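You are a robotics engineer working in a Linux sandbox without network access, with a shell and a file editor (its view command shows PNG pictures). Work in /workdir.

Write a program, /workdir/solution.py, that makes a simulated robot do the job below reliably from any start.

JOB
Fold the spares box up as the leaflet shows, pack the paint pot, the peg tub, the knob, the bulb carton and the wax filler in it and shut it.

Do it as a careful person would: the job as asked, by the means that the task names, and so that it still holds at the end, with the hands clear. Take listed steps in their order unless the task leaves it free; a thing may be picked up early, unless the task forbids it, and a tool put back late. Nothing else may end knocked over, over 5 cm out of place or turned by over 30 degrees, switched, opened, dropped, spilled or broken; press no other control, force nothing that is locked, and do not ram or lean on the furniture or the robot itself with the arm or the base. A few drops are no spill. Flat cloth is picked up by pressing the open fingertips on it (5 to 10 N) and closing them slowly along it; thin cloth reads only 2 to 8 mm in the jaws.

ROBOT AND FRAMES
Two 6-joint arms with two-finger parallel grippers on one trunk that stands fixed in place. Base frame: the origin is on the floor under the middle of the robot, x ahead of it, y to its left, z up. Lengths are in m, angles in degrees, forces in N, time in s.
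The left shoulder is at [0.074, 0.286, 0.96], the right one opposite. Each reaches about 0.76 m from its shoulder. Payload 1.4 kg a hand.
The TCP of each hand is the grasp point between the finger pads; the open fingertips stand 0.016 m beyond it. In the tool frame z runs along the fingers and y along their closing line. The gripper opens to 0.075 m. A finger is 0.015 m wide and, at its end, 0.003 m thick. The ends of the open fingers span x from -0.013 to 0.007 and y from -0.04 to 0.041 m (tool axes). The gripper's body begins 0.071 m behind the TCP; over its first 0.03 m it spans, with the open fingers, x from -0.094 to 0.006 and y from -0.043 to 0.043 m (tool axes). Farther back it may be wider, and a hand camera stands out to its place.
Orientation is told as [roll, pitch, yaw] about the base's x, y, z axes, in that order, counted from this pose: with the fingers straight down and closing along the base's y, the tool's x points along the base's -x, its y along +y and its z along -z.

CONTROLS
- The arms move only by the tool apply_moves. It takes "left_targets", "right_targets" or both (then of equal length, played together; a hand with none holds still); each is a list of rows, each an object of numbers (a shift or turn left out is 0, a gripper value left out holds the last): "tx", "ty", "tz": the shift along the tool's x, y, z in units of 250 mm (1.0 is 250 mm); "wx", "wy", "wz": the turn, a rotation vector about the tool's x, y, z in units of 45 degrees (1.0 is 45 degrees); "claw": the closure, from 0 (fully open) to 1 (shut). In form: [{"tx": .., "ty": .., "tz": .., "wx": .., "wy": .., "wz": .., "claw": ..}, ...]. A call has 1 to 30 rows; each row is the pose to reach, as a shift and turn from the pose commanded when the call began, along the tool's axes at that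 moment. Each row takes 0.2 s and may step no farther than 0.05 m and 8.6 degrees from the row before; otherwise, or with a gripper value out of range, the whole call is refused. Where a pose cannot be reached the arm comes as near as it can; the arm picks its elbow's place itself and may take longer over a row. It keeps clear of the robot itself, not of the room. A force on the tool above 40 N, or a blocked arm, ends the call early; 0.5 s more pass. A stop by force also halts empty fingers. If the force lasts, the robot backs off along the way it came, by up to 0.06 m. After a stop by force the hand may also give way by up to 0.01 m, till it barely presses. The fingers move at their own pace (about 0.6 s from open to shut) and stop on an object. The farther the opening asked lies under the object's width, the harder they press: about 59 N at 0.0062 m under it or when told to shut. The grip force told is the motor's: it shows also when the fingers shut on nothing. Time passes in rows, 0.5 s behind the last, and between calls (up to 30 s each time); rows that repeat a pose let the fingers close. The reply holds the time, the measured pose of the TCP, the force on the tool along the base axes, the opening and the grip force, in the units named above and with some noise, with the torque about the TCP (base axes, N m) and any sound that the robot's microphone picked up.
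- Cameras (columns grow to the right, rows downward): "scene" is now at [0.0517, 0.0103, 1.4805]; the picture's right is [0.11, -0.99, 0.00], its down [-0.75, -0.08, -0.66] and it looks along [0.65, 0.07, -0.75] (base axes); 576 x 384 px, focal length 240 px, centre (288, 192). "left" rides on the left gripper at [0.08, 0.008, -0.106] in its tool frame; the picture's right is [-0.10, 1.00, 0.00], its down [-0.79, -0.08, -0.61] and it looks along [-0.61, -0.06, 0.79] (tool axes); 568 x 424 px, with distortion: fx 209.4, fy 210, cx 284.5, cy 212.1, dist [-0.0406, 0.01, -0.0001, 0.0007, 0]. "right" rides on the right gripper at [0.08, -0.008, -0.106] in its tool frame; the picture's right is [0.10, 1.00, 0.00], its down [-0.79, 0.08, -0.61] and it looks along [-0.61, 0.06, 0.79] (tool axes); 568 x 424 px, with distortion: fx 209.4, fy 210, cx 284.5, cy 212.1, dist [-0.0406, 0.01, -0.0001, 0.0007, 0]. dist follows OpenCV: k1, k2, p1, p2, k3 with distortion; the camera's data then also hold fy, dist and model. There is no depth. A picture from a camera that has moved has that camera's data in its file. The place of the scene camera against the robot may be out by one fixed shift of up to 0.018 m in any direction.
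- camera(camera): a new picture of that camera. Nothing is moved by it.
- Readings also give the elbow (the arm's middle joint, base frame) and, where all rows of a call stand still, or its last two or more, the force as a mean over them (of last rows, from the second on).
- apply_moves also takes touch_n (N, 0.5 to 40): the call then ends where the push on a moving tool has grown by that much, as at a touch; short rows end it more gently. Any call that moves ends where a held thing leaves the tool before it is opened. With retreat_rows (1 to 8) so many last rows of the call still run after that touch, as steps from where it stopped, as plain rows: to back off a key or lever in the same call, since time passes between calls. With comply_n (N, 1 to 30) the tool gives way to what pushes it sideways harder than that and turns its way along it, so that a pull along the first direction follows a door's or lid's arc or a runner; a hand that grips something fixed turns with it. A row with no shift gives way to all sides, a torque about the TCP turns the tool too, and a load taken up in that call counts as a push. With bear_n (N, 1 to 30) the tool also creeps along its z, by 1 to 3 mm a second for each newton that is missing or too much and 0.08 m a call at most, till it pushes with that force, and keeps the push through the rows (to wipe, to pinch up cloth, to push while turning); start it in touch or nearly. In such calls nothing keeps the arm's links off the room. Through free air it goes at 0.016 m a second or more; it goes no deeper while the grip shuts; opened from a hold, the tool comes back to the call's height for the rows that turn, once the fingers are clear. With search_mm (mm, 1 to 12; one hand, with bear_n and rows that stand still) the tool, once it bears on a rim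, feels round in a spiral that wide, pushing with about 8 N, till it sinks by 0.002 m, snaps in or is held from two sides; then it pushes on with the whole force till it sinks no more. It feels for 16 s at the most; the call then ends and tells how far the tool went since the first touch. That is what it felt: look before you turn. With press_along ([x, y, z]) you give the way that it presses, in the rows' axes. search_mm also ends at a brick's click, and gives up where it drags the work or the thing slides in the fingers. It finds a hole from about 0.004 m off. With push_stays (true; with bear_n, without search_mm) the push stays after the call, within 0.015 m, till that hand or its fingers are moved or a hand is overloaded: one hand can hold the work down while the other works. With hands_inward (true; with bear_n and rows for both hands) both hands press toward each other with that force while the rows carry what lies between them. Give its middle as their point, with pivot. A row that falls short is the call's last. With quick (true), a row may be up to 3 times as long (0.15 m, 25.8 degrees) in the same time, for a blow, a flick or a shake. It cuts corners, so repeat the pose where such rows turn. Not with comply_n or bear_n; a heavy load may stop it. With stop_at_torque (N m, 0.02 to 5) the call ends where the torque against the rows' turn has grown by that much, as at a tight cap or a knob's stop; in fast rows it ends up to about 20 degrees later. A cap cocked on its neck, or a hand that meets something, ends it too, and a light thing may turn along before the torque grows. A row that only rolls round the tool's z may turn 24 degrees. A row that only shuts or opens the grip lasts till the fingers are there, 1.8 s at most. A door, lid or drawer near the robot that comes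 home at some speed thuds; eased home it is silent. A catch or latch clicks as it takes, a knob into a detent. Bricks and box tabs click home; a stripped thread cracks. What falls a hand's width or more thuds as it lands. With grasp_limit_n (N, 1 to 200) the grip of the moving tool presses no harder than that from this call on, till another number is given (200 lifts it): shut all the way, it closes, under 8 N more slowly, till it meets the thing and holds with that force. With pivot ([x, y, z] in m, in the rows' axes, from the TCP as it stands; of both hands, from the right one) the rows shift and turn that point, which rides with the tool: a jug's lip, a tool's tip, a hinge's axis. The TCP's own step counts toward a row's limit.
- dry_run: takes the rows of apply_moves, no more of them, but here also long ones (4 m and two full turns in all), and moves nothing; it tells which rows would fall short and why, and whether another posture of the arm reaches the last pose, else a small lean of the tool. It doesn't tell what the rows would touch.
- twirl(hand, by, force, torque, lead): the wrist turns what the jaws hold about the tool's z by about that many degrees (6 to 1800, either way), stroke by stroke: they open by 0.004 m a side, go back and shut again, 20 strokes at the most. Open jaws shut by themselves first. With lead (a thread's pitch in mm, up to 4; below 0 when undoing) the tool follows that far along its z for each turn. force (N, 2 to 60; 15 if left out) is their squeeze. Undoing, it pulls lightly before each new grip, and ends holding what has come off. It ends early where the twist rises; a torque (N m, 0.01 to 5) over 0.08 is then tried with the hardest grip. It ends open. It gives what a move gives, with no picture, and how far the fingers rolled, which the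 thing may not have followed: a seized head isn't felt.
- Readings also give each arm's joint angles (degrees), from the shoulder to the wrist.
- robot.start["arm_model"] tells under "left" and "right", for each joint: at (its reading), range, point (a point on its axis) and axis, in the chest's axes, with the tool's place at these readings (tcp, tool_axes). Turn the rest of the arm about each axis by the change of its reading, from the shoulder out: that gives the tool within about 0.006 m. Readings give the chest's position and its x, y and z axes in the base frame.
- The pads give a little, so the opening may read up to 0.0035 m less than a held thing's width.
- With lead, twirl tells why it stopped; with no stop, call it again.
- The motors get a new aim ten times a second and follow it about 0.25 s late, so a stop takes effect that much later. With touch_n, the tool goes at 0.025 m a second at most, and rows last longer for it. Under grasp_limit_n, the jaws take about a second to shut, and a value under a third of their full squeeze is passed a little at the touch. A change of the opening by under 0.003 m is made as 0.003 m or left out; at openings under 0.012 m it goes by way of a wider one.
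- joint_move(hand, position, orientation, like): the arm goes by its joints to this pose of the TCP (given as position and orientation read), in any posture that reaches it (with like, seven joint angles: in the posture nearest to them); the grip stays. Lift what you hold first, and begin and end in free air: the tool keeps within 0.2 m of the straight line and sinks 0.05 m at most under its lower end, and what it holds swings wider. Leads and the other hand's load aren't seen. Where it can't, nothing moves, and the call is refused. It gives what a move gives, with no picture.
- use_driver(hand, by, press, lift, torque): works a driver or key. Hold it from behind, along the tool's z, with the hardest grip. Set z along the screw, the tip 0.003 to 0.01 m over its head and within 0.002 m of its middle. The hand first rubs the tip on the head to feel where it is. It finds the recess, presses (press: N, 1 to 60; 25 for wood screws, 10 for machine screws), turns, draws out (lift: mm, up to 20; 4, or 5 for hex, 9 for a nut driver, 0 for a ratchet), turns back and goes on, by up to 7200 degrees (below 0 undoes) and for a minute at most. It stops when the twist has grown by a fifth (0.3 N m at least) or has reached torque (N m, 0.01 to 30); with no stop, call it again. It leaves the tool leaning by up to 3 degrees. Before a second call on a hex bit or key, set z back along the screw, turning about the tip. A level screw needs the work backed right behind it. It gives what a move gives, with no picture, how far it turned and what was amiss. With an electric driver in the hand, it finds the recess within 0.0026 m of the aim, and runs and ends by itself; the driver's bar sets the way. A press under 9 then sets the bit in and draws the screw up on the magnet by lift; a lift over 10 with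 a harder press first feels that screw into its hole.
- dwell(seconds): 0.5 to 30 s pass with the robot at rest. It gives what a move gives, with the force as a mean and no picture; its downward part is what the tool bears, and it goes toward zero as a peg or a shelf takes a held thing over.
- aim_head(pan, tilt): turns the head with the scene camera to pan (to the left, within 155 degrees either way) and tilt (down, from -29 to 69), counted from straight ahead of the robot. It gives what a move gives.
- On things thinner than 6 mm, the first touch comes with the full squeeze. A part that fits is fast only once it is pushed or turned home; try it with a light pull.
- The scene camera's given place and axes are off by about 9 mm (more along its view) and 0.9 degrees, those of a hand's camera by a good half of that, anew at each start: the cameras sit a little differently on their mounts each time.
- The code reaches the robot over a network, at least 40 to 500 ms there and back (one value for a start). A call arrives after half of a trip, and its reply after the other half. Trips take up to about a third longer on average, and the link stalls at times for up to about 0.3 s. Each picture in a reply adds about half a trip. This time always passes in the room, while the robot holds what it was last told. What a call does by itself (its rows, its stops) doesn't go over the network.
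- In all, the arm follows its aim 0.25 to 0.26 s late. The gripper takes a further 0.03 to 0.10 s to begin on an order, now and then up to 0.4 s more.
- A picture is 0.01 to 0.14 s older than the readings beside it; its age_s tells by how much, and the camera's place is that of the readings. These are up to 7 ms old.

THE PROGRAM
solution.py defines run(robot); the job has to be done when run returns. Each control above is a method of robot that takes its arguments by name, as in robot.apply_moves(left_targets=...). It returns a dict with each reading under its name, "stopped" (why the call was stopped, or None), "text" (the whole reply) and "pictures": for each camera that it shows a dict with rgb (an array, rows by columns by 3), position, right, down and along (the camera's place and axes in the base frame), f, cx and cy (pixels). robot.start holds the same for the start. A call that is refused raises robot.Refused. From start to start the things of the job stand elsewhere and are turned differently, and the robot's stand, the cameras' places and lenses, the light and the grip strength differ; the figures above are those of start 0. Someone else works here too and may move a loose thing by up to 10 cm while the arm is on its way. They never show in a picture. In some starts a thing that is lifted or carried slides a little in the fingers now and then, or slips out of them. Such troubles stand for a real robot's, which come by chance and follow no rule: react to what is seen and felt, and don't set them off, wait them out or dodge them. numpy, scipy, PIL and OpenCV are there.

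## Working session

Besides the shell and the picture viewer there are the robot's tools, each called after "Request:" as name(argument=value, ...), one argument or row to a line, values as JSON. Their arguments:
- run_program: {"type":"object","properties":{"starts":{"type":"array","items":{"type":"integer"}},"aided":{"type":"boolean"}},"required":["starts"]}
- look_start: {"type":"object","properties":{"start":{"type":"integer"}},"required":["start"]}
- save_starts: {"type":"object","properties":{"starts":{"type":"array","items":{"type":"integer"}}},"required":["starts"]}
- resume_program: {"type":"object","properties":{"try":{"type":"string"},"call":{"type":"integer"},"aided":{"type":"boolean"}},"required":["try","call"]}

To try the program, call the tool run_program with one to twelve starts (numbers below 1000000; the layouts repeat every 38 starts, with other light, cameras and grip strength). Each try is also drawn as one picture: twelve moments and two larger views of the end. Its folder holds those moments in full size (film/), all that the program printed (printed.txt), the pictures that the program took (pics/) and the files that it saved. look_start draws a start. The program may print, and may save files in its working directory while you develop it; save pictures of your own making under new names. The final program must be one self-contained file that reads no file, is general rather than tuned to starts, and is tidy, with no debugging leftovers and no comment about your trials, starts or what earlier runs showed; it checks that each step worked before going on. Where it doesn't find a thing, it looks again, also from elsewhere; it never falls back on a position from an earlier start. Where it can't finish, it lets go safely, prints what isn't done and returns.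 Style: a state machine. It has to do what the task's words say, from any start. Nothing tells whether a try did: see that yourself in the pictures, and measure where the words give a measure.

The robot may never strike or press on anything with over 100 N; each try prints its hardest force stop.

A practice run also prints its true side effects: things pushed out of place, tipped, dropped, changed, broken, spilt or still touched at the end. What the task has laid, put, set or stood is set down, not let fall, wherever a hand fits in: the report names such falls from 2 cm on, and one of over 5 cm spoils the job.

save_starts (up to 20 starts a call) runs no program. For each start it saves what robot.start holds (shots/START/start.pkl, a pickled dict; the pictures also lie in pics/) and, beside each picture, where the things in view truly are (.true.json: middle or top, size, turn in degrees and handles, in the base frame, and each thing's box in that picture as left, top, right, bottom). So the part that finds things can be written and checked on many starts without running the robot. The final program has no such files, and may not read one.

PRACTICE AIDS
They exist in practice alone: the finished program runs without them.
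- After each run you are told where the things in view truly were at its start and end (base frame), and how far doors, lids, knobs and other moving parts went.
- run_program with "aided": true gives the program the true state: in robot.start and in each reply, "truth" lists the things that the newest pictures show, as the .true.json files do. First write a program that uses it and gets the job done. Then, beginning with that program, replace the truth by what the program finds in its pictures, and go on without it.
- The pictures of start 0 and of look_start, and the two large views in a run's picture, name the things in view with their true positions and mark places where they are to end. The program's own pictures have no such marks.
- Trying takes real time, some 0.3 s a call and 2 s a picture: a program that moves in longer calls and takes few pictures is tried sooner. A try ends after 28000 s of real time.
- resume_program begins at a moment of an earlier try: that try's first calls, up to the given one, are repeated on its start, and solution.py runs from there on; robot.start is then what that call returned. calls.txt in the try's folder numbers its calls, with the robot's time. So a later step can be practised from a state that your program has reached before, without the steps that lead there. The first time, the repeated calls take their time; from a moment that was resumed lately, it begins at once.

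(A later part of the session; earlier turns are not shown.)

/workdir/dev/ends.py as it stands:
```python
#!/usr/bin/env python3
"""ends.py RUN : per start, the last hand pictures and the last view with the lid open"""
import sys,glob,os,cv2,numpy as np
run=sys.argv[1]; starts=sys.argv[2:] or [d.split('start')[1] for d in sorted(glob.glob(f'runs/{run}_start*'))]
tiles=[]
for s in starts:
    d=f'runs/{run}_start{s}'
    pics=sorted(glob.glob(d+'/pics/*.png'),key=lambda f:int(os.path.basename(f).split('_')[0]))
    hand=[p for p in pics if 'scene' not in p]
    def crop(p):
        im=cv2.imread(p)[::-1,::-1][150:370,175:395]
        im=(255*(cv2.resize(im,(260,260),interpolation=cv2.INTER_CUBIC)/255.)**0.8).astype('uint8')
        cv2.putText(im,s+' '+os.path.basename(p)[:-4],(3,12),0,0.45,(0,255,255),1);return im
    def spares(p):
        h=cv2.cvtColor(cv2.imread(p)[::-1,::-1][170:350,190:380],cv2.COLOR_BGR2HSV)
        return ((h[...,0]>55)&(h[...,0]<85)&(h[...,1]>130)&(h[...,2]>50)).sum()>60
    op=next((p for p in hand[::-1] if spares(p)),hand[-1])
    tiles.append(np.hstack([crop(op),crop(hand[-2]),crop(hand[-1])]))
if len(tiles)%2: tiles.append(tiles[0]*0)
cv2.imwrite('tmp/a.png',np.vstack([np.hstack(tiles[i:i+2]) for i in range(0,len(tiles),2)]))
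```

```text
Setback: the jaws read 19 mm where they should hold the card.
Step: left back ear.
Setback: the jaws read 20 mm where they should hold the card.
Step: left back ear.
Setback: the jaws read 22 mm where they should hold the card.
Sliding the box for: left back ear.
Not done: left back ear, right back ear, front wall, inner wall, lid flap, left lid wing, right lid wing, back wall, packing, shutting

start 281: the program ran to its end; ended at 1883 s after 879 calls; force stops 0; side effects: none; picture: runs/110_start281/film.png
truly, at the start (base frame, m): spares box middle [0.397, 0.159, 0.741], turned -35.0 degrees; paint pot middle [0.473, -0.267, 0.77], turned 53.0 degrees; spares box inside top [0.398, 0.16, 0.743], turned -35.0 degrees; peg tub middle [0.541, -0.213, 0.765], turned 53.0 degrees; knob middle [0.543, -0.319, 0.766], turned 53.0 degrees; bulb carton middle [0.616, -0.271, 0.768], turned 61.0 degrees; wax filler middle [0.637, -0.365, 0.762], turned 48.0 degrees; spares box inner wall middle [0.31, 0.032, 0.741], turned to -0.0 degrees (shut 90.0, open 0.0); spares box wall top middle [0.325, 0.054, 0.741], turned to -0.0 degrees (shut 90.0, open 0.0); spares box front wall middle [0.34, 0.076, 0.741], turned to -0.0 degrees (shut 90.0, open 0.0); spares box left front ear middle [0.231, 0.148, 0.741], turned to -0.0 degrees (shut 90.0, open 0.0); spares box left side middle [0.289, 0.233, 0.741], turned to 0.0 degrees (shut 90.0, open 0.0); spares box right front ear middle [0.446, 0.001, 0.741], turned to -0.0 degrees (shut 90.0, open 0.0); spares box right side middle [0.504, 0.085, 0.741], turned to 0.0 degrees (shut 90.0, open 0.0); spares box back wall middle [0.453, 0.241, 0.741], turned to -0.0 degrees (shut 90.0,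 open 0.0); spares box left back ear middle [0.346, 0.315, 0.741], turned to 0.0 degrees (shut 90.0, open 0.0)
truly, at the end (base frame, m): 
truly, parts that move: spares box inner wall turns from 90 (shut) to 0 (open) degrees: -0 at the start, -0 to 107.3 on the way, 96.3 at the end; spares box wall top turns from 90 (shut) to 0 (open) degrees: -0 at the start, -0 to 98.4 on the way, 82.9 at the end; spares box front wall turns from 90 (shut) to 0 (open) degrees: -0 at the start, -0 to 90.8 on the way, 89.4 at the end; spares box left front ear turns from 90 (shut) to 0 (open) degrees: -0 at the start, -1.2 to 137.9 on the way, 89.6 at the end; spares box left side turns from 90 (shut) to 0 (open) degrees: 0 at the start, 0 to 135.1 on the way, 89.6 at the end; spares box right front ear turns from 90 (shut) to 0 (open) degrees: -0 at the start, -2.5 to 138.9 on the way, 89.6 at the end; spares box right side turns from 90 (shut) to 0 (open) degrees: 0 at the start, 0 to 136.2 on the way, 89.6 at the end; spares box back wall turns from 90 (shut) to 0 (open) degrees: -0 at the start, -2.5 to 90.6 on the way, 87.3 at the end
Sliding the box for: left side.
Step: right side.
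Step: left side.
Step: left side.
Step: left back ear.
Step: right front ear.
Sliding the box for: left front ear.
Step: left front ear.
Sliding the box for: right back ear.
Step: right back ear.
Step: front wall.
Sliding the box for: inner wall.
Step: inner wall.
Step: left lid wing.
Step: right lid wing.
Sliding the box for: lid flap.
Step: lid flap.
Step: left lid wing further.
Sliding the box for: right lid wing further.
Step: right lid wing further.
Sliding the box for: back wall.
Step: back wall.
Step: paint pot.
Step: knob.
Step: peg tub.
Step: bulb carton.
Step: wax filler.
Sliding the box for: shutting.
Step: shutting.
Step: pressing.
Done: the box is folded, packed and shut.

start 284: the program ran to its end; ended at 2084 s after 898 calls; force stops 0; side effects: none; picture: runs/110_start284/film.png
truly, at the start (base frame, m): spares box middle [0.366, 0.2, 0.741], turned -85.0 degrees; paint pot middle [0.489, -0.122, 0.77], turned 36.0 degrees; spares box inside top [0.368, 0.201, 0.743], turned -85.0 degrees; peg tub middle [0.57, -0.091, 0.765], turned 36.0 degrees; knob middle [0.541, -0.193, 0.766], turned 36.0 degrees; bulb carton middle [0.624, -0.168, 0.768], turned 44.0 degrees; wax filler middle [0.617, -0.264, 0.762], turned 31.0 degrees; spares box right front ear middle [0.276, 0.061, 0.741], turned to -0.0 degrees (shut 90.0, open 0.0); spares box right side middle [0.378, 0.071, 0.741], turned to 0.0 degrees (shut 90.0, open 0.0); spares box front wall middle [0.266, 0.191, 0.741], turned to -0.0 degrees (shut 90.0, open 0.0); spares box wall top middle [0.239, 0.189, 0.741], turned to -0.0 degrees (shut 90.0, open 0.0); spares box inner wall middle [0.213, 0.186, 0.741], turned to -0.0 degrees (shut 90.0, open 0.0); spares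 box right back ear middle [0.477, 0.08, 0.741], turned to 0.0 degrees (shut 90.0, open 0.0); spares box back wall middle [0.466, 0.21, 0.741], turned to -0.0 degrees (shut 90.0, open 0.0); spares box left front ear middle [0.252, 0.32, 0.741], turned to -0.0 degrees (shut 90.0, open 0.0); spares box left side middle [0.354, 0.33, 0.741], turned to 0.0 degrees (shut 90.0, open 0.0)
truly, at the end (base frame, m): spares box left side middle [0.434, 0.17, 0.765], turned to 89.5 degrees (shut 90.0, open 0.0); spares box left lid wing middle [0.44, 0.168, 0.768], turned to 87.7 degrees (shut 90.0, open 0.0)
truly, parts that move: spares box right front ear turns from 90 (shut) to 0 (open) degrees: -0 at the start, -1.2 to 137.8 on the way, 89.6 at the end; spares box right side turns from 90 (shut) to 0 (open) degrees: 0 at the start, -0.1 to 135.1 on the way, 89.6 at the end; spares box front wall turns from 90 (shut) to 0 (open) degrees: -0 at the start, -0 to 91 on the way, 89.5 at the end; spares box wall top turns from 90 (shut) to 0 (open) degrees: -0 at the start, -0.1 to 98.7 on the way, 81.2 at the end; spares box inner wall turns from 90 (shut) to 0 (open) degrees: -0 at the start, -0 to 110.2 on the way, 97.9 at the end; spares box right back ear turns from 90 (shut) to 0 (open) degrees: 0 at the start, -3.9 to 138.3 on the way, 85.8 at the end; spares box back wall turns from 90 (shut) to 0 (open) degrees: -0 at the start, -0.2 to 90.5 on the way, 87.4 at the end; spares box left front ear turns from 90 (shut) to 0 (open) degrees: -0 at the start, -1.8 to 137.3 on the way, 89.6 at the end
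Sliding the box for: left side.
Sliding the box for: left side.
Step: left side.
Setback: the right hand has slipped off the card.
Step: left side.
Step: right side.
Step: right side.
Step: left front ear.
Step: left back ear.
Step: right front ear.
Sliding the box for: right back ear.
Step: right back ear.
Step: front wall.
Sliding the box for: inner wall.
Step: inner wall.
Step: left lid wing.
Sliding the box for: lid flap.
Step: lid flap.
Sliding the box for: right lid wing.
Step: right lid wing.
Step: right lid wing further.
Sliding the box for: back wall.
Step: back wall.
Step: paint pot.
Step: peg tub.
Step: knob.
Step: bulb carton.
Step: wax filler.
Sliding the box for: shutting.
Step: shutting.
Step: pressing.
Done: the box is folded, packed and shut.

start 287: the program ran to its end; ended at 1791 s after 871 calls; force stops 0; side effects: none; picture: runs/110_start287/film.png
truly, at the start (base frame, m): spares box middle [0.387, 0.06, 0.741], turned -71.0 degrees; paint pot middle [0.515, -0.149, 0.77], turned 6.0 degrees; spares box inside top [0.388, 0.061, 0.743], turned -71.0 degrees; peg tub middle [0.601, -0.162, 0.765], turned 6.0 degrees; knob middle [0.525, -0.236, 0.766], turned 6.0 degrees; bulb carton middle [0.609, -0.257, 0.768], turned 14.0 degrees; wax filler middle [0.556, -0.336, 0.762], turned 1.0 degrees; spares box wall top middle [0.267, 0.019, 0.741], turned to -0.0 degrees (shut 90.0, open 0.0); spares box front wall middle [0.292, 0.028, 0.741], turned to -0.0 degrees (shut 90.0, open 0.0); spares box inner wall middle [0.242, 0.01, 0.741], turned to 0.0 degrees (shut 90.0, open 0.0); spares box left front ear middle [0.248, 0.15, 0.741], turned to -0.0 degrees (shut 90.0, open 0.0); spares box right front ear middle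 [0.332, -0.096, 0.741], turned to -0.0 degrees (shut 90.0, open 0.0); spares box left side middle [0.344, 0.183, 0.741], turned to 0.0 degrees (shut 90.0, open 0.0); spares box right side middle [0.429, -0.063, 0.741], turned to 0.0 degrees (shut 90.0, open 0.0); spares box back wall middle [0.482, 0.093, 0.741], turned to -0.0 degrees (shut 90.0, open 0.0); spares box left back ear middle [0.439, 0.216, 0.741], turned to 0.0 degrees (shut 90.0, open 0.0)
truly, at the end (base frame, m): spares box inside top [0.45, 0.0, 0.743], turned -124.0 degrees
truly, parts that move: spares box wall top turns from 90 (shut) to 0 (open) degrees: -0 at the start, -0 to 98.7 on the way, 80.6 at the end; spares box front wall turns from 90 (shut) to 0 (open) degrees: -0 at the start, -0 to 91 on the way, 89.5 at the end; spares box inner wall turns from 90 (shut) to 0 (open) degrees: 0 at the start, 0 to 110.8 on the way, 98.4 at the end; spares box left front ear turns from 90 (shut) to 0 (open) degrees: -0 at the start, -1.5 to 138.4 on the way, 89.6 at the end; spares box right front ear turns from 90 (shut) to 0 (open) degrees: -0 at the start, -1.6 to 138.7 on the way, 89.6 at the end; spares box left side turns from 90 (shut) to 0 (open) degrees: 0 at the start, 0 to 135.4 on the way, 89.7 at the end; spares box right side turns from 90 (shut) to 0 (open) degrees: 0 at the start, 0 to 135.5 on the way, 89.7 at the end; spares box back wall turns from 90 (shut) to 0 (open) degrees: -0 at the start, -3.5 to 90.5 on the way, 87.5 at the end
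Step: right side.
Step: left side.
Step: left side.
Step: left back ear.
Step: right front ear.
Sliding the box for: left front ear.
Step: left front ear.
Sliding the box for: right back ear.
Step: right back ear.
Step: front wall.
Sliding the box for: inner wall.
Step: inner wall.
Sliding the box for: lid flap.
Step: lid flap.
Sliding the box for: left lid wing.
Step: left lid wing.
Sliding the box for: right lid wing.
Step: right lid wing.
Step: right lid wing further.
Sliding the box for: left lid wing further.
Step: left lid wing further.
Step: back wall.
Sliding the box for: packing.
Step: paint pot.
Step: peg tub.
Step: knob.
Step: bulb carton.
Step: wax filler.
Sliding the box for: shutting.
Step: shutting.
Step: pressing.
Done: the box is folded, packed and shut.

start 290: the program ran to its end; ended at 1901 s after 905 calls; force stops 0; side effects: none; picture: runs/110_start290/film.png
truly, at the start (base frame, m): spares box middle [0.47, 0.116, 0.741], turned -73.0 degrees; paint pot middle [0.521, -0.294, 0.77], turned 138.0 degrees; spares box inside top [0.472, 0.117, 0.743], turned -73.0 degrees; peg tub middle [0.474, -0.222, 0.765], turned 138.0 degrees; knob middle [0.58, -0.23, 0.766], turned 138.0 degrees; bulb carton middle [0.539, -0.152, 0.768], turned 146.0 degrees; wax filler middle [0.634, -0.14, 0.762], turned 133.0 degrees; spares box inner wall middle [0.323, 0.071, 0.741], turned to 0.0 degrees (shut 90.0, open 0.0); spares box wall top middle [0.349, 0.079, 0.741], turned to -0.0 degrees (shut 90.0, open 0.0); spares box front wall middle [0.374, 0.087, 0.741], turned to -0.0 degrees (shut 90.0, open 0.0); spares box left front ear middle [0.334, 0.211, 0.741], turned to -0.0 degrees (shut 90.0, open 0.0); spares box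 right front ear middle [0.41, -0.038, 0.741], turned to -0.0 degrees (shut 90.0, open 0.0); spares box left side middle [0.432, 0.241, 0.741], turned to 0.0 degrees (shut 90.0, open 0.0); spares box right side middle [0.508, -0.009, 0.741], turned to 0.0 degrees (shut 90.0, open 0.0); spares box back wall middle [0.566, 0.145, 0.741], turned to -0.0 degrees (shut 90.0, open 0.0); spares box left back ear middle [0.528, 0.269, 0.741], turned to 0.0 degrees (shut 90.0, open 0.0)
truly, at the end (base frame, m): spares box inside top [0.438, 0.094, 0.743], turned -52.0 degrees; spares box left lid wing middle [0.377, 0.176, 0.767], turned to 87.8 degrees (shut 90.0, open 0.0); spares box left side middle [0.371, 0.176, 0.765], turned to 89.8 degrees (shut 90.0, open 0.0); spares box left back ear middle [0.445, 0.201, 0.765], turned to 89.4 degrees (shut 90.0, open 0.0)
truly, parts that move: spares box inner wall turns from 90 (shut) to 0 (open) degrees: 0 at the start, 0 to 109.3 on the way, 96.9 at the end; spares box wall top turns from 90 (shut) to 0 (open) degrees: -0 at the start, -0 to 98.7 on the way, 82.1 at the end; spares box front wall turns from 90 (shut) to 0 (open) degrees: -0 at the start, -0 to 91 on the way, 89.4 at the end; spares box left front ear turns from 90 (shut) to 0 (open) degrees: -0 at the start, -1.5 to 138.5 on the way, 89.6 at the end; spares box right front ear turns from 90 (shut) to 0 (open) degrees: -0 at the start, -0.9 to 138.5 on the way, 89.6 at the end; spares box left side turns from 90 (shut) to 0 (open) degrees: 0 at the start, 0 to 135.5 on the way, 89.8 at the end; spares box right side turns from 90 (shut) to 0 (open) degrees: 0 at the start, 0 to 134.9 on the way, 89.6 at the end; spares box back wall turns from 90 (shut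) to 0 (open) degrees: -0 at the start, -1 to 90.5 on the way, 87.5 at the end
Step: left side.
Step: right side.
Step: right side.
Step: left front ear.
Sliding the box for: left back ear.
Step: left back ear.
Sliding the box for: right front ear.
Step: right front ear.
Sliding the box for: right back ear.
Step: right back ear.
Step: front wall.
Sliding the box for: inner wall.
Step: inner wall.
Sliding the box for: left lid wing.
Step: left lid wing.
Sliding the box for: right lid wing.
Step: right lid wing.
Sliding the box for: lid flap.
Step: lid flap.
Sliding the box for: right lid wing further.
Step: right lid wing further.
Step: back wall.
Step: bulb carton.
Step: peg tub.
Step: wax filler.
Step: knob.
Setback: the jaws missed the knob.
Step: paint pot.
Step: knob.
Setback: a move was stopped: stopped in row 4 (right hand): the held thing left the tool; the commanded pose is now the measured one.
Step: knob.
Sliding the box for: shutting.
Step: shutting.
Step: pressing.
Done: the box is folded, packed and shut.

start 293: the program ran to its end; ended at 1946 s after 942 calls; force stops 0; side effects: none; picture: runs/110_start293/film.png
truly, at the start (base frame, m): spares box middle [0.409, 0.165, 0.741], turned -98.0 degrees; paint pot middle [0.459, -0.171, 0.77], turned 43.0 degrees; spares box inside top [0.411, 0.165, 0.743], turned -98.0 degrees; peg tub middle [0.536, -0.13, 0.765], turned 43.0 degrees; knob middle [0.518, -0.234, 0.766], turned 43.0 degrees; bulb carton middle [0.599, -0.201, 0.768], turned 51.0 degrees; wax filler middle [0.603, -0.296, 0.762], turned 38.0 degrees; spares box right front ear middle [0.29, 0.051, 0.741], turned to -0.0 degrees (shut 90.0, open 0.0); spares box right side middle [0.391, 0.036, 0.741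], turned to 0.0 degrees (shut 90.0, open 0.0); spares box wall top middle [0.284, 0.183, 0.741], turned to -0.0 degrees (shut 90.0, open 0.0); spares box front wall middle [0.31, 0.179, 0.741], turned to -0.0 degrees (shut 90.0, open 0.0); spares box inner wall middle [0.257, 0.187, 0.741], turned to 0.0 degrees (shut 90.0, open 0.0); spares box right back ear middle [0.49, 0.022, 0.741], turned to 0.0 degrees (shut 90.0, open 0.0); spares box back wall middle [0.509, 0.151, 0.741], turned to -0.0 degrees (shut 90.0, open 0.0); spares box left front ear middle [0.327, 0.308, 0.741], turned to -0.0 degrees (shut 90.0, open 0.0); spares box left side middle [0.428, 0.294, 0.741], turned to 0.0 degrees (shut 90.0, open 0.0)
truly, at the end (base frame, m): spares box inside top [0.453, 0.087, 0.743], turned -53.0 degrees; spares box left side middle [0.387, 0.171, 0.765], turned to 89.7 degrees (shut 90.0, open 0.0); spares box left lid wing middle [0.393, 0.171, 0.767], turned to 87.8 degrees (shut 90.0, open 0.0)
truly, parts that move: spares box right front ear turns from 90 (shut) to 0 (open) degrees: -0 at the start, -0.7 to 138.4 on the way, 89.6 at the end; spares box right side turns from 90 (shut) to 0 (open) degrees: 0 at the start, 0 to 134.8 on the way, 89.7 at the end; spares box wall top turns from 90 (shut) to 0 (open) degrees: -0 at the start, -0 to 98.6 on the way, 81.7 at the end; spares box front wall turns from 90 (shut) to 0 (open) degrees: -0 at the start, -0 to 91 on the way, 89.5 at the end; spares box inner wall turns from 90 (shut) to 0 (open) degrees: 0 at the start, 0 to 111.6 on the way, 97.4 at the end; spares box right back ear turns from 90 (shut) to 0 (open) degrees: 0 at the start, -1.4 to 139 on the way, 85.5 at the end; spares box back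 wall turns from 90 (shut) to 0 (open) degrees: -0 at the start, -0.3 to 90.5 on the way, 87.5 at the end; spares box left front ear turns from 90 (shut) to 0 (open) degrees: -0 at the start, -1.9 to 138.9 on the way, 89.6 at the end
Sliding the box for: left side.
Step: right side.
Sliding the box for: left side.
Step: left side.
Step: left side.
Step: left front ear.
Step: left back ear.
Step: right front ear.
Sliding the box for: right back ear.
Step: right back ear.
Step: front wall.
Sliding the box for: inner wall.
Step: inner wall.
Sliding the box for: lid flap.
Step: lid flap.
Sliding the box for: left lid wing.
Step: left lid wing.
Sliding the box for: right lid wing.
Step: right lid wing.
Step: left lid wing further.
Sliding the box for: right lid wing further.
Step: right lid wing further.
Sliding the box for: back wall.
Step: back wall.
Step: paint pot.
Setback: the jaws missed the paint pot.
Step: peg tub.
Step: paint pot.
Step: knob.
Step: bulb carton.
Step: wax filler.
Sliding the box for: shutting.
Sliding the box for: shutting.
Step: shutting.
Step: pressing.
Done: the box is folded, packed and shut.

start 296: the program ran to its end; ended at 3737 s after 1585 calls; force stops 0; side effects: none; picture: runs/110_start296/film.png
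truly, at the start (base frame, m): spares box middle [0.341, 0.218, 0.741], turned -82.0 degrees; paint pot middle [0.474, -0.064, 0.77], turned 106.0 degrees; spares box inside top [0.343, 0.218, 0.743], turned -82.0 degrees; peg tub middle [0.472, 0.023, 0.765], turned 106.0 degrees; knob middle [0.558, -0.04, 0.766], turned 106.0 degrees; bulb carton middle [0.564, 0.047, 0.768], turned 114.0 degrees; wax filler middle [0.651, 0.008, 0.762], turned 101.0 degrees; spares box right front ear middle [0.257, 0.075, 0.741], turned to -0.0 degrees (shut 90.0, open 0.0); spares box right side middle [0.359, 0.089, 0.741], turned to 0.0 degrees (shut 90.0, open 0.0); spares box front wall middle [0.242, 0.204, 0.741], turned to -0.0 degrees (shut 90.0, open 0.0); spares box wall top middle [0.215, 0.2, 0.741], turned to -0.0 degrees (shut 90.0, open 0.0); spares box inner wall middle [0.189, 0.196, 0.741], turned to 0.0 degrees (shut 90.0, open 0.0); spares box right back ear middle [0.457, 0.103, 0.741], turned to 0.0 degrees (shut 90.0, open 0.0); spares box back wall middle [0.44, 0.231, 0.741], turned to -0.0 degrees (shut 90.0, open 0.0); spares board middle [0.551, 0.002, 0.746], turned 106.0 degrees; spares box left front ear middle [0.222, 0.332, 0.741], turned to -0.0 degrees (shut 90.0, open 0.0)
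truly, at the end (base frame, m): box leaflet middle [0.221, 0.635, 0.873], turned -56.0 degrees; spares box left side middle [0.42, 0.279, 0.765], turned to 89.7 degrees (shut 90.0, open 0.0); spares box left lid wing middle [0.426, 0.276, 0.767], turned to 87.8 degrees (shut 90.0, open 0.0); spares box wall top middle [0.384, 0.154, 0.789], turned to 82.4 degrees (shut 90.0, open 0.0); spares box lid middle [0.461, 0.18, 0.785], turned to 95.1 degrees (shut 90.0, open 0.0); spares box inner wall middle [0.388, 0.155, 0.766], turned to 96.7 degrees (shut 90.0, open 0.0); spares box front wall middle [0.381, 0.153, 0.765], turned to 89.4 degrees (shut 90.0, open 0.0); spares box lid flap middle [0.392, 0.157, 0.763], turned to 84.5 degrees (shut 90.0, open 0.0)
truly, parts that move: spares box right front ear turns from 90 (shut) to 0 (open) degrees: -0 at the start, -1.9 to 138 on the way, 89.6 at the end; spares box right side turns from 90 (shut) to 0 (open) degrees: 0 at the start, -0.1 to 135.7 on the way, 89.7 at the end; spares box front wall turns from 90 (shut) to 0 (open) degrees: -0 at the start, -0 to 91 on the way, 89.4 at the end; spares box wall top turns from 90 (shut) to 0 (open) degrees: -0 at the start, -0 to 98.5 on the way, 82.4 at the end; spares box inner wall turns from 90 (shut) to 0 (open) degrees: 0 at the start, 0 to 110 on the way, 96.7 at the end; spares box right back ear turns from 90 (shut) to 0 (open) degrees: 0 at the start, -1.8 to 138.3 on the way, 85.5 at the end; spares box back wall turns from 90 (shut) to 0 (open) degrees: -0 at the start, -1.3 to 90.5 on the way, 87.5 at the end; spares box left front ear turns from 90 (shut) to 0 (open) degrees: -0 at the start, -2.6 to 138 on the way, 89.6 at the end
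Setback: the blank was not seen often enough.
Sliding the box for: right side.
Sliding the box for: right side.
Step: right side.
Setback: the jaws read 0 mm where they should hold the card.
Sliding the box for: right side.
Step: right side.
Sliding the box for: left side.
Sliding the box for: left side.
Sliding the box for: left side.
Sliding the box for: left side.
Step: left side.
Sliding the box for: left side.
Sliding the box for: left side.
Sliding the box for: left side.
Sliding the box for: left side.
Sliding the box for: left side.
Setback: no hand can slide the box.
Sliding the box for: left side.
Setback: no hand can slide the box.
Sliding the box for: left side.
Setback: no hand can slide the box.
Sliding the box for: left side.
Setback: no hand can slide the box.
Sliding the box for: left side.
Setback: no hand can slide the box.
Sliding the box for: left side.
Setback: no hand can slide the box.
Sliding the box for: left side.
Setback: no hand can slide the box.
Sliding the box for: left side.
Setback: no hand can slide the box.
Step: left side.
Sliding the box for: right front ear.
Step: right front ear.
Step: left front ear.
Sliding the box for: left back ear.
Step: left back ear.
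Sliding the box for: right back ear.
Step: right back ear.
Sliding the box for: front wall.
Step: front wall.
Sliding the box for: inner wall.
Step: inner wall.
Sliding the box for: lid flap.
Sliding the box for: lid flap.
Sliding the box for: lid flap.
Step: lid flap.
Sliding the box for: left lid wing.
Sliding the box for: left lid wing.
Sliding the box for: left lid wing.
Sliding the box for: right lid wing.
Sliding the box for: left lid wing.
Step: left lid wing.
Sliding the box for: right lid wing.
Sliding the box for: right lid wing.
Sliding the box for: right lid wing.
Sliding the box for: right lid wing.
Step: right lid wing.
Step: left lid wing further.
Step: right lid wing further.
Sliding the box for: back wall.
Step: back wall.
Step: peg tub.
Step: paint pot.
Step: bulb carton.
Step: knob.
Step: wax filler.
Setback: the jaws missed the wax filler.
Step: wax filler.
Sliding the box for: shutting.
Step: shutting.
Step: pressing.
Step: pressing.
Step: pressing.
Step: pressing.
Step: pressing.
Step: pressing.
Step: pressing.
Step: pressing.
Step: pressing.
Not done: pressing

start 299: the program ran to its end; ended at 2053 s after 979 calls; force stops 0; side effects: ws knob was dropped, not set down; knob was let fall 6 cm into its place; picture: runs/110_start299/film.png
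truly, at the start (base frame, m): spares box middle [0.365, 0.234, 0.741], turned -66.0 degrees; paint pot middle [0.462, -0.062, 0.77], turned 73.0 degrees; spares box inside top [0.367, 0.235, 0.743], turned -66.0 degrees; peg tub middle [0.507, 0.013, 0.765], turned 73.0 degrees; knob middle [0.546, -0.086, 0.766], turned 73.0 degrees; bulb carton middle [0.598, -0.016, 0.768], turned 81.0 degrees; wax filler middle [0.65, -0.096, 0.762], turned 68.0 degrees; spares box front wall middle [0.274, 0.193, 0.741], turned to -0.0 degrees (shut 90.0, open 0.0); spares box wall top middle [0.25, 0.181, 0.741], turned to -0.0 degrees (shut 90.0, open 0.0); spares box inner wall middle [0.226, 0.171, 0.741], turned to 0.0 degrees (shut 90.0, open 0.0); spares box right side middle [0.419, 0.116, 0.741], turned to 0.0 degrees (shut 90.0, open 0.0); spares box left side middle [0.311, 0.353, 0.741], turned to 0.0 degrees (shut 90.0, open 0.0); spares box back wall middle [0.457, 0.276, 0.741], turned to -0.0 degrees (shut 90.0, open 0.0); spares box right front ear middle [0.326, 0.073, 0.741], turned to -0.0 degrees (shut 90.0, open 0.0); spares box left front ear middle [0.218, 0.31, 0.741], turned to -0.0 degrees (shut 90.0, open 0.0); spares box right back ear middle [0.51, 0.157, 0.741], turned to 0.0 degrees (shut 90.0, open 0.0)
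truly, at the end (base frame, m): box leaflet middle [0.227, 0.658, 0.873], turned -41.0 degrees; spares box left side middle [0.444, 0.293, 0.765], turned to 89.6 degrees (shut 90.0, open 0.0); spares box left lid wing middle [0.449, 0.291, 0.768], turned to 87.7 degrees (shut 90.0, open 0.0); spares box wall top middle [0.414, 0.167, 0.789], turned to 83.4 degrees (shut 90.0, open 0.0); spares box inner wall middle [0.417, 0.169, 0.766], turned to 95.7 degrees (shut 90.0, open 0.0); spares box lid middle [0.489, 0.196, 0.786], turned to 94.4 degrees (shut 90.0, open 0.0); spares box front wall middle [0.41, 0.166, 0.765], turned to 89.4 degrees (shut 90.0, open 0.0); spares box lid flap middle [0.421, 0.17, 0.765], turned to 85.2 degrees (shut 90.0, open 0.0)
truly, parts that move: spares box front wall turns from 90 (shut) to 0 (open) degrees: -0 at the start, -0 to 91 on the way, 89.4 at the end; spares box wall top turns from 90 (shut) to 0 (open) degrees: -0 at the start, -0 to 98.5 on the way, 83.4 at the end; spares box inner wall turns from 90 (shut) to 0 (open) degrees: 0 at the start, 0 to 109.6 on the way, 95.7 at the end; spares box right side turns from 90 (shut) to 0 (open) degrees: 0 at the start, -0.1 to 135 on the way, 89.6 at the end; spares box left side turns from 90 (shut) to 0 (open) degrees: 0 at the start, 0 to 136.3 on the way, 89.6 at the end; spares box back wall turns from 90 (shut) to 0 (open) degrees: -0 at the start, -0.8 to 90.5 on the way, 87.4 at the end; spares box right front ear turns from 90 (shut) to 0 (open) degrees: -0 at the start, -1.2 to 138.6 on the way, 89.6 at the end; spares box left front ear turns from 90 (shut) to 0 (open) degrees: -0 at the start, -2.5 to 137.4 on the way, 89.6 at the end
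Sliding the box for: right side.
Step: right side.
Sliding the box for: left side.
Step: left side.
Sliding the box for: left side.
Step: left side.
Step: right front ear.
Sliding the box for: left front ear.
Step: left front ear.
Sliding the box for: left back ear.
Step: left back ear.
Sliding the box for: right back ear.
Sliding the box for: right back ear.
Step: right back ear.
Sliding the box for: front wall.
Step: front wall.
Step: inner wall.
Sliding the box for: lid flap.
Step: lid flap.
Sliding the box for: left lid wing.
Step: left lid wing.
Sliding the box for: right lid wing.
Step: right lid wing.
Step: right lid wing further.
Sliding the box for: back wall.
Step: back wall.
Step: peg tub.
Step: paint pot.
Step: knob.
Setback: the left arm was stopped: stopped in row 14 (left hand): the held thing left the tool; the commanded pose is now the measured one.
Step: bulb carton.
Step: wax filler.
Step: wax filler.
Sliding the box for: shutting.
Step: shutting.
Step: pressing.
Done: the box is folded, packed and shut.

start 302: the program ran to its end; ended at 2298 s after 1027 calls; force stops 0; side effects: none; picture: runs/110_start302/film.png
truly, at the start (base frame, m): spares box middle [0.373, 0.126, 0.741], turned -41.0 degrees; paint pot middle [0.653, -0.179, 0.77], turned 165.0 degrees; spares box inside top [0.374, 0.127, 0.743], turned -41.0 degrees; peg tub middle [0.578, -0.136, 0.765], turned 165.0 degrees; knob middle [0.676, -0.095, 0.766], turned 165.0 degrees; bulb carton middle [0.604, -0.045, 0.768], turned 173.0 degrees; wax filler middle [0.683, 0.01, 0.762], turned 160.0 degrees; spares box front wall middle [0.308, 0.05, 0.741], turned to -0.0 degrees (shut 90.0, open 0.0); spares box left side middle [0.275, 0.211, 0.741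], turned to 0.0 degrees (shut 90.0, open 0.0); spares box wall top middle [0.29, 0.03, 0.741], turned to -0.0 degrees (shut 90.0, open 0.0); spares box left front ear middle [0.208, 0.133, 0.741], turned to -0.0 degrees (shut 90.0, open 0.0); spares box inner wall middle [0.273, 0.01, 0.741], turned to 0.0 degrees (shut 90.0, open 0.0); spares box right front ear middle [0.405, -0.037, 0.741], turned to -0.0 degrees (shut 90.0, open 0.0); spares box back wall middle [0.439, 0.202, 0.741], turned to -0.0 degrees (shut 90.0, open 0.0); spares box left back ear middle [0.34, 0.286, 0.741], turned to 0.0 degrees (shut 90.0, open 0.0); spares box right side middle [0.472, 0.041, 0.741], turned to 0.0 degrees (shut 90.0, open 0.0)
truly, at the end (base frame, m): spares box inside top [0.472, 0.055, 0.743], turned -114.0 degrees; box leaflet middle [0.36, 0.632, 0.873], turned -41.0 degrees
truly, parts that move: spares box front wall turns from 90 (shut) to 0 (open) degrees: -0 at the start, -0 to 91.1 on the way, 89.5 at the end; spares box left side turns from 90 (shut) to 0 (open) degrees: 0 at the start, -0.1 to 135.4 on the way, 89.7 at the end; spares box wall top turns from 90 (shut) to 0 (open) degrees: -0 at the start, -0 to 98.7 on the way, 80.8 at the end; spares box left front ear turns from 90 (shut) to 0 (open) degrees: -0 at the start, -1.5 to 139.6 on the way, 89.6 at the end; spares box inner wall turns from 90 (shut) to 0 (open) degrees: 0 at the start, 0 to 109.5 on the way, 98.2 at the end; spares box right front ear turns from 90 (shut) to 0 (open) degrees: -0 at the start, -0.8 to 139.5 on the way, 89.6 at the end; spares box back wall turns from 90 (shut) to 0 (open) degrees: -0 at the start, -0.9 to 90.5 on the way, 87.5 at the end; spares box left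 back ear turns from 90 (shut) to 0 (open) degrees: 0 at the start, -2.6 to 137 on the way, 85.5 at the end
Sliding the box for: left side.
Step: left side.
Sliding the box for: right side.
Step: right side.
Step: right side.
Step: left back ear.
Sliding the box for: left front ear.
Step: left front ear.
Sliding the box for: right front ear.
Step: right front ear.
Sliding the box for: right back ear.
Step: right back ear.
Sliding the box for: front wall.
Step: front wall.
Step: inner wall.
Sliding the box for: lid flap.
Step: lid flap.
Sliding the box for: left lid wing.
Step: left lid wing.
Sliding the box for: right lid wing.
Step: right lid wing.
Step: left lid wing further.
Step: right lid wing further.
Sliding the box for: back wall.
Step: back wall.
Step: bulb carton.
Setback: the jaws missed the bulb carton.
Step: peg tub.
Step: paint pot.
Step: bulb carton.
Step: knob.
Step: bulb carton.
Step: wax filler.
Step: wax filler.
Sliding the box for: shutting.
Sliding the box for: shutting.
Sliding the box for: shutting.
Step: shutting.
Step: pressing.
Done: the box is folded, packed and shut.

start 305: the program ran to its end; ended at 2360 s after 1080 calls; force stops 0; side effects: none; picture: runs/110_start305/film.png
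truly, at the start (base frame, m): spares box middle [0.437, 0.2, 0.741], turned -83.0 degrees; paint pot middle [0.531, -0.011, 0.77], turned -34.0 degrees; spares box inside top [0.439, 0.2, 0.743], turned -83.0 degrees; peg tub middle [0.588, -0.076, 0.765], turned -34.0 degrees; knob middle [0.482, -0.083, 0.766], turned -34.0 degrees; bulb carton middle [0.533, -0.154, 0.768], turned -26.0 degrees; wax filler middle [0.441, -0.18, 0.762], turned -39.0 degrees; spares box inner wall middle [0.285, 0.181, 0.741], turned to 0.0 degrees (shut 90.0, open 0.0); spares box wall top middle [0.311, 0.184, 0.741], turned to -0.0 degrees (shut 90.0, open 0.0); spares box front wall middle [0.338, 0.187, 0.741], turned to -0.0 degrees (shut 90.0, open 0.0); spares box right front ear middle [0.352, 0.058, 0.741], turned to -0.0 degrees (shut 90.0, open 0.0); spares box left front ear middle [0.319, 0.316, 0.741], turned to -0.0 degrees (shut 90.0, open 0.0); spares box right side middle [0.454, 0.071, 0.741], turned to 0.0 degrees (shut 90.0, open 0.0); spares box left side middle [0.421, 0.329, 0.741], turned to 0.0 degrees (shut 90.0, open 0.0); spares box back wall middle [0.537, 0.213, 0.741], turned to -0.0 degrees (shut 90.0, open 0.0); spares box right back ear middle [0.553, 0.084, 0.741], turned to 0.0 degrees (shut 90.0, open 0.0)
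truly, at the end (base frame, m): spares box inside top [0.456, 0.112, 0.743], turned -52.0 degrees; spares box left side middle [0.388, 0.195, 0.765], turned to 89.7 degrees (shut 90.0, open 0.0); spares box left lid wing middle [0.394, 0.195, 0.767], turned to 87.8 degrees (shut 90.0, open 0.0)
truly, parts that move: spares box inner wall turns from 90 (shut) to 0 (open) degrees: 0 at the start, 0 to 110.4 on the way, 98.5 at the end; spares box wall top turns from 90 (shut) to 0 (open) degrees: -0 at the start, -0 to 98.6 on the way, 80.6 at the end; spares box front wall turns from 90 (shut) to 0 (open) degrees: -0 at the start, -0 to 91.1 on the way, 89.5 at the end; spares box right front ear turns from 90 (shut) to 0 (open) degrees: -0 at the start, -1.4 to 139.6 on the way, 89.6 at the end; spares box left front ear turns from 90 (shut) to 0 (open) degrees: -0 at the start, -1.1 to 138.3 on the way, 89.6 at the end; spares box right side turns from 90 (shut) to 0 (open) degrees: 0 at the start, 0 to 135.3 on the way, 89.7 at the end; spares box left side turns from 90 (shut) to 0 (open) degrees: 0 at the start, 0 to 135.1 on the way, 89.7 at the end; spares box back wall turns from 90 (shut) to 0 (open) degrees: -0 at the start, -0.8 to 90.5 on the way, 87.5 at the end
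Sliding the box for: right side.
Sliding the box for: right side.
Sliding the box for: right side.
Sliding the box for: right side.
Sliding the box for: right side.
Step: left side.
Sliding the box for: right side.
Step: right side.
Sliding the box for: right side.
Step: right side.
Sliding the box for: left front ear.
Step: left front ear.
Step: left back ear.
Step: right front ear.
Sliding the box for: right back ear.
Step: right back ear.
Step: front wall.
Sliding the box for: inner wall.
Step: inner wall.
Setback: the left arm was stopped: stopped in row 12 (right hand): the held thing left the tool; the commanded pose is now the measured one.
Sliding the box for: inner wall.
Step: inner wall.
Step: left lid wing.
Sliding the box for: lid flap.
Step: lid flap.
Sliding the box for: right lid wing.
Step: right lid wing.
Step: left lid wing further.
Step: right lid wing further.
Sliding the box for: back wall.
Step: back wall.
Step: knob.
Step: paint pot.
Step: wax filler.
Step: peg tub.
Step: bulb carton.
Sliding the box for: shutting.
Step: shutting.
Step: pressing.
Done: the box is folded, packed and shut.
```

```bash
cd /workdir; nproc; for d in runs/110_*; do echo $d $(stat -c %y $d/calls.txt | cut -c12-19) $(ls -l --time-style=+%T $d/pics | sed -n '2p;$p' | awk '{print $6}'); done; cat dev/pm.py; python3 dev/ends.py 110; grep -n "left the tool" -B8 -A3 runs/110_start299/calls.txt | cut -c1-260
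```

```text
2
runs/110_start272 00:00:00 00:00:00 00:00:00
runs/110_start275 00:00:00 00:00:00 00:00:00
runs/110_start278 00:00:00 00:00:00 00:00:00
runs/110_start281 00:00:00 00:00:00 00:00:00
runs/110_start284 00:00:00 00:00:00 00:00:00
runs/110_start287 00:00:00 00:00:00 00:00:00
runs/110_start290 00:00:00 00:00:00 00:00:00
runs/110_start293 00:00:00 00:00:00 00:00:00
runs/110_start296 00:00:00 00:00:00 00:00:00
runs/110_start299 00:00:00 00:00:00 00:00:00
runs/110_start302 00:00:00 00:00:00 00:00:00
runs/110_start305 00:00:00 00:00:00 00:00:00
#!/usr/bin/env python3
"""pm.py DIR from_call to_call : list picture files of camera calls (final-build runs)"""
import sys,glob,os,json
d=sys.argv[1];a,b=int(sys.argv[2]),int(sys.argv[3])
calls=[l.split() for l in open(d+'/calls.txt') if 'camera' in l]
pics=sorted(glob.glob(d+'/pics/*.png'),key=lambda f:int(os.path.basename(f).split('_')[0]))
pics=pics[len(pics)-len(calls):]
for c,p in zip(calls,pics):
    if a<=int(c[0])<=b: print(p if len(sys.argv)>4 else (c[0],c[1],os.path.basename(p)))
```

View /workdir/tmp/a.png

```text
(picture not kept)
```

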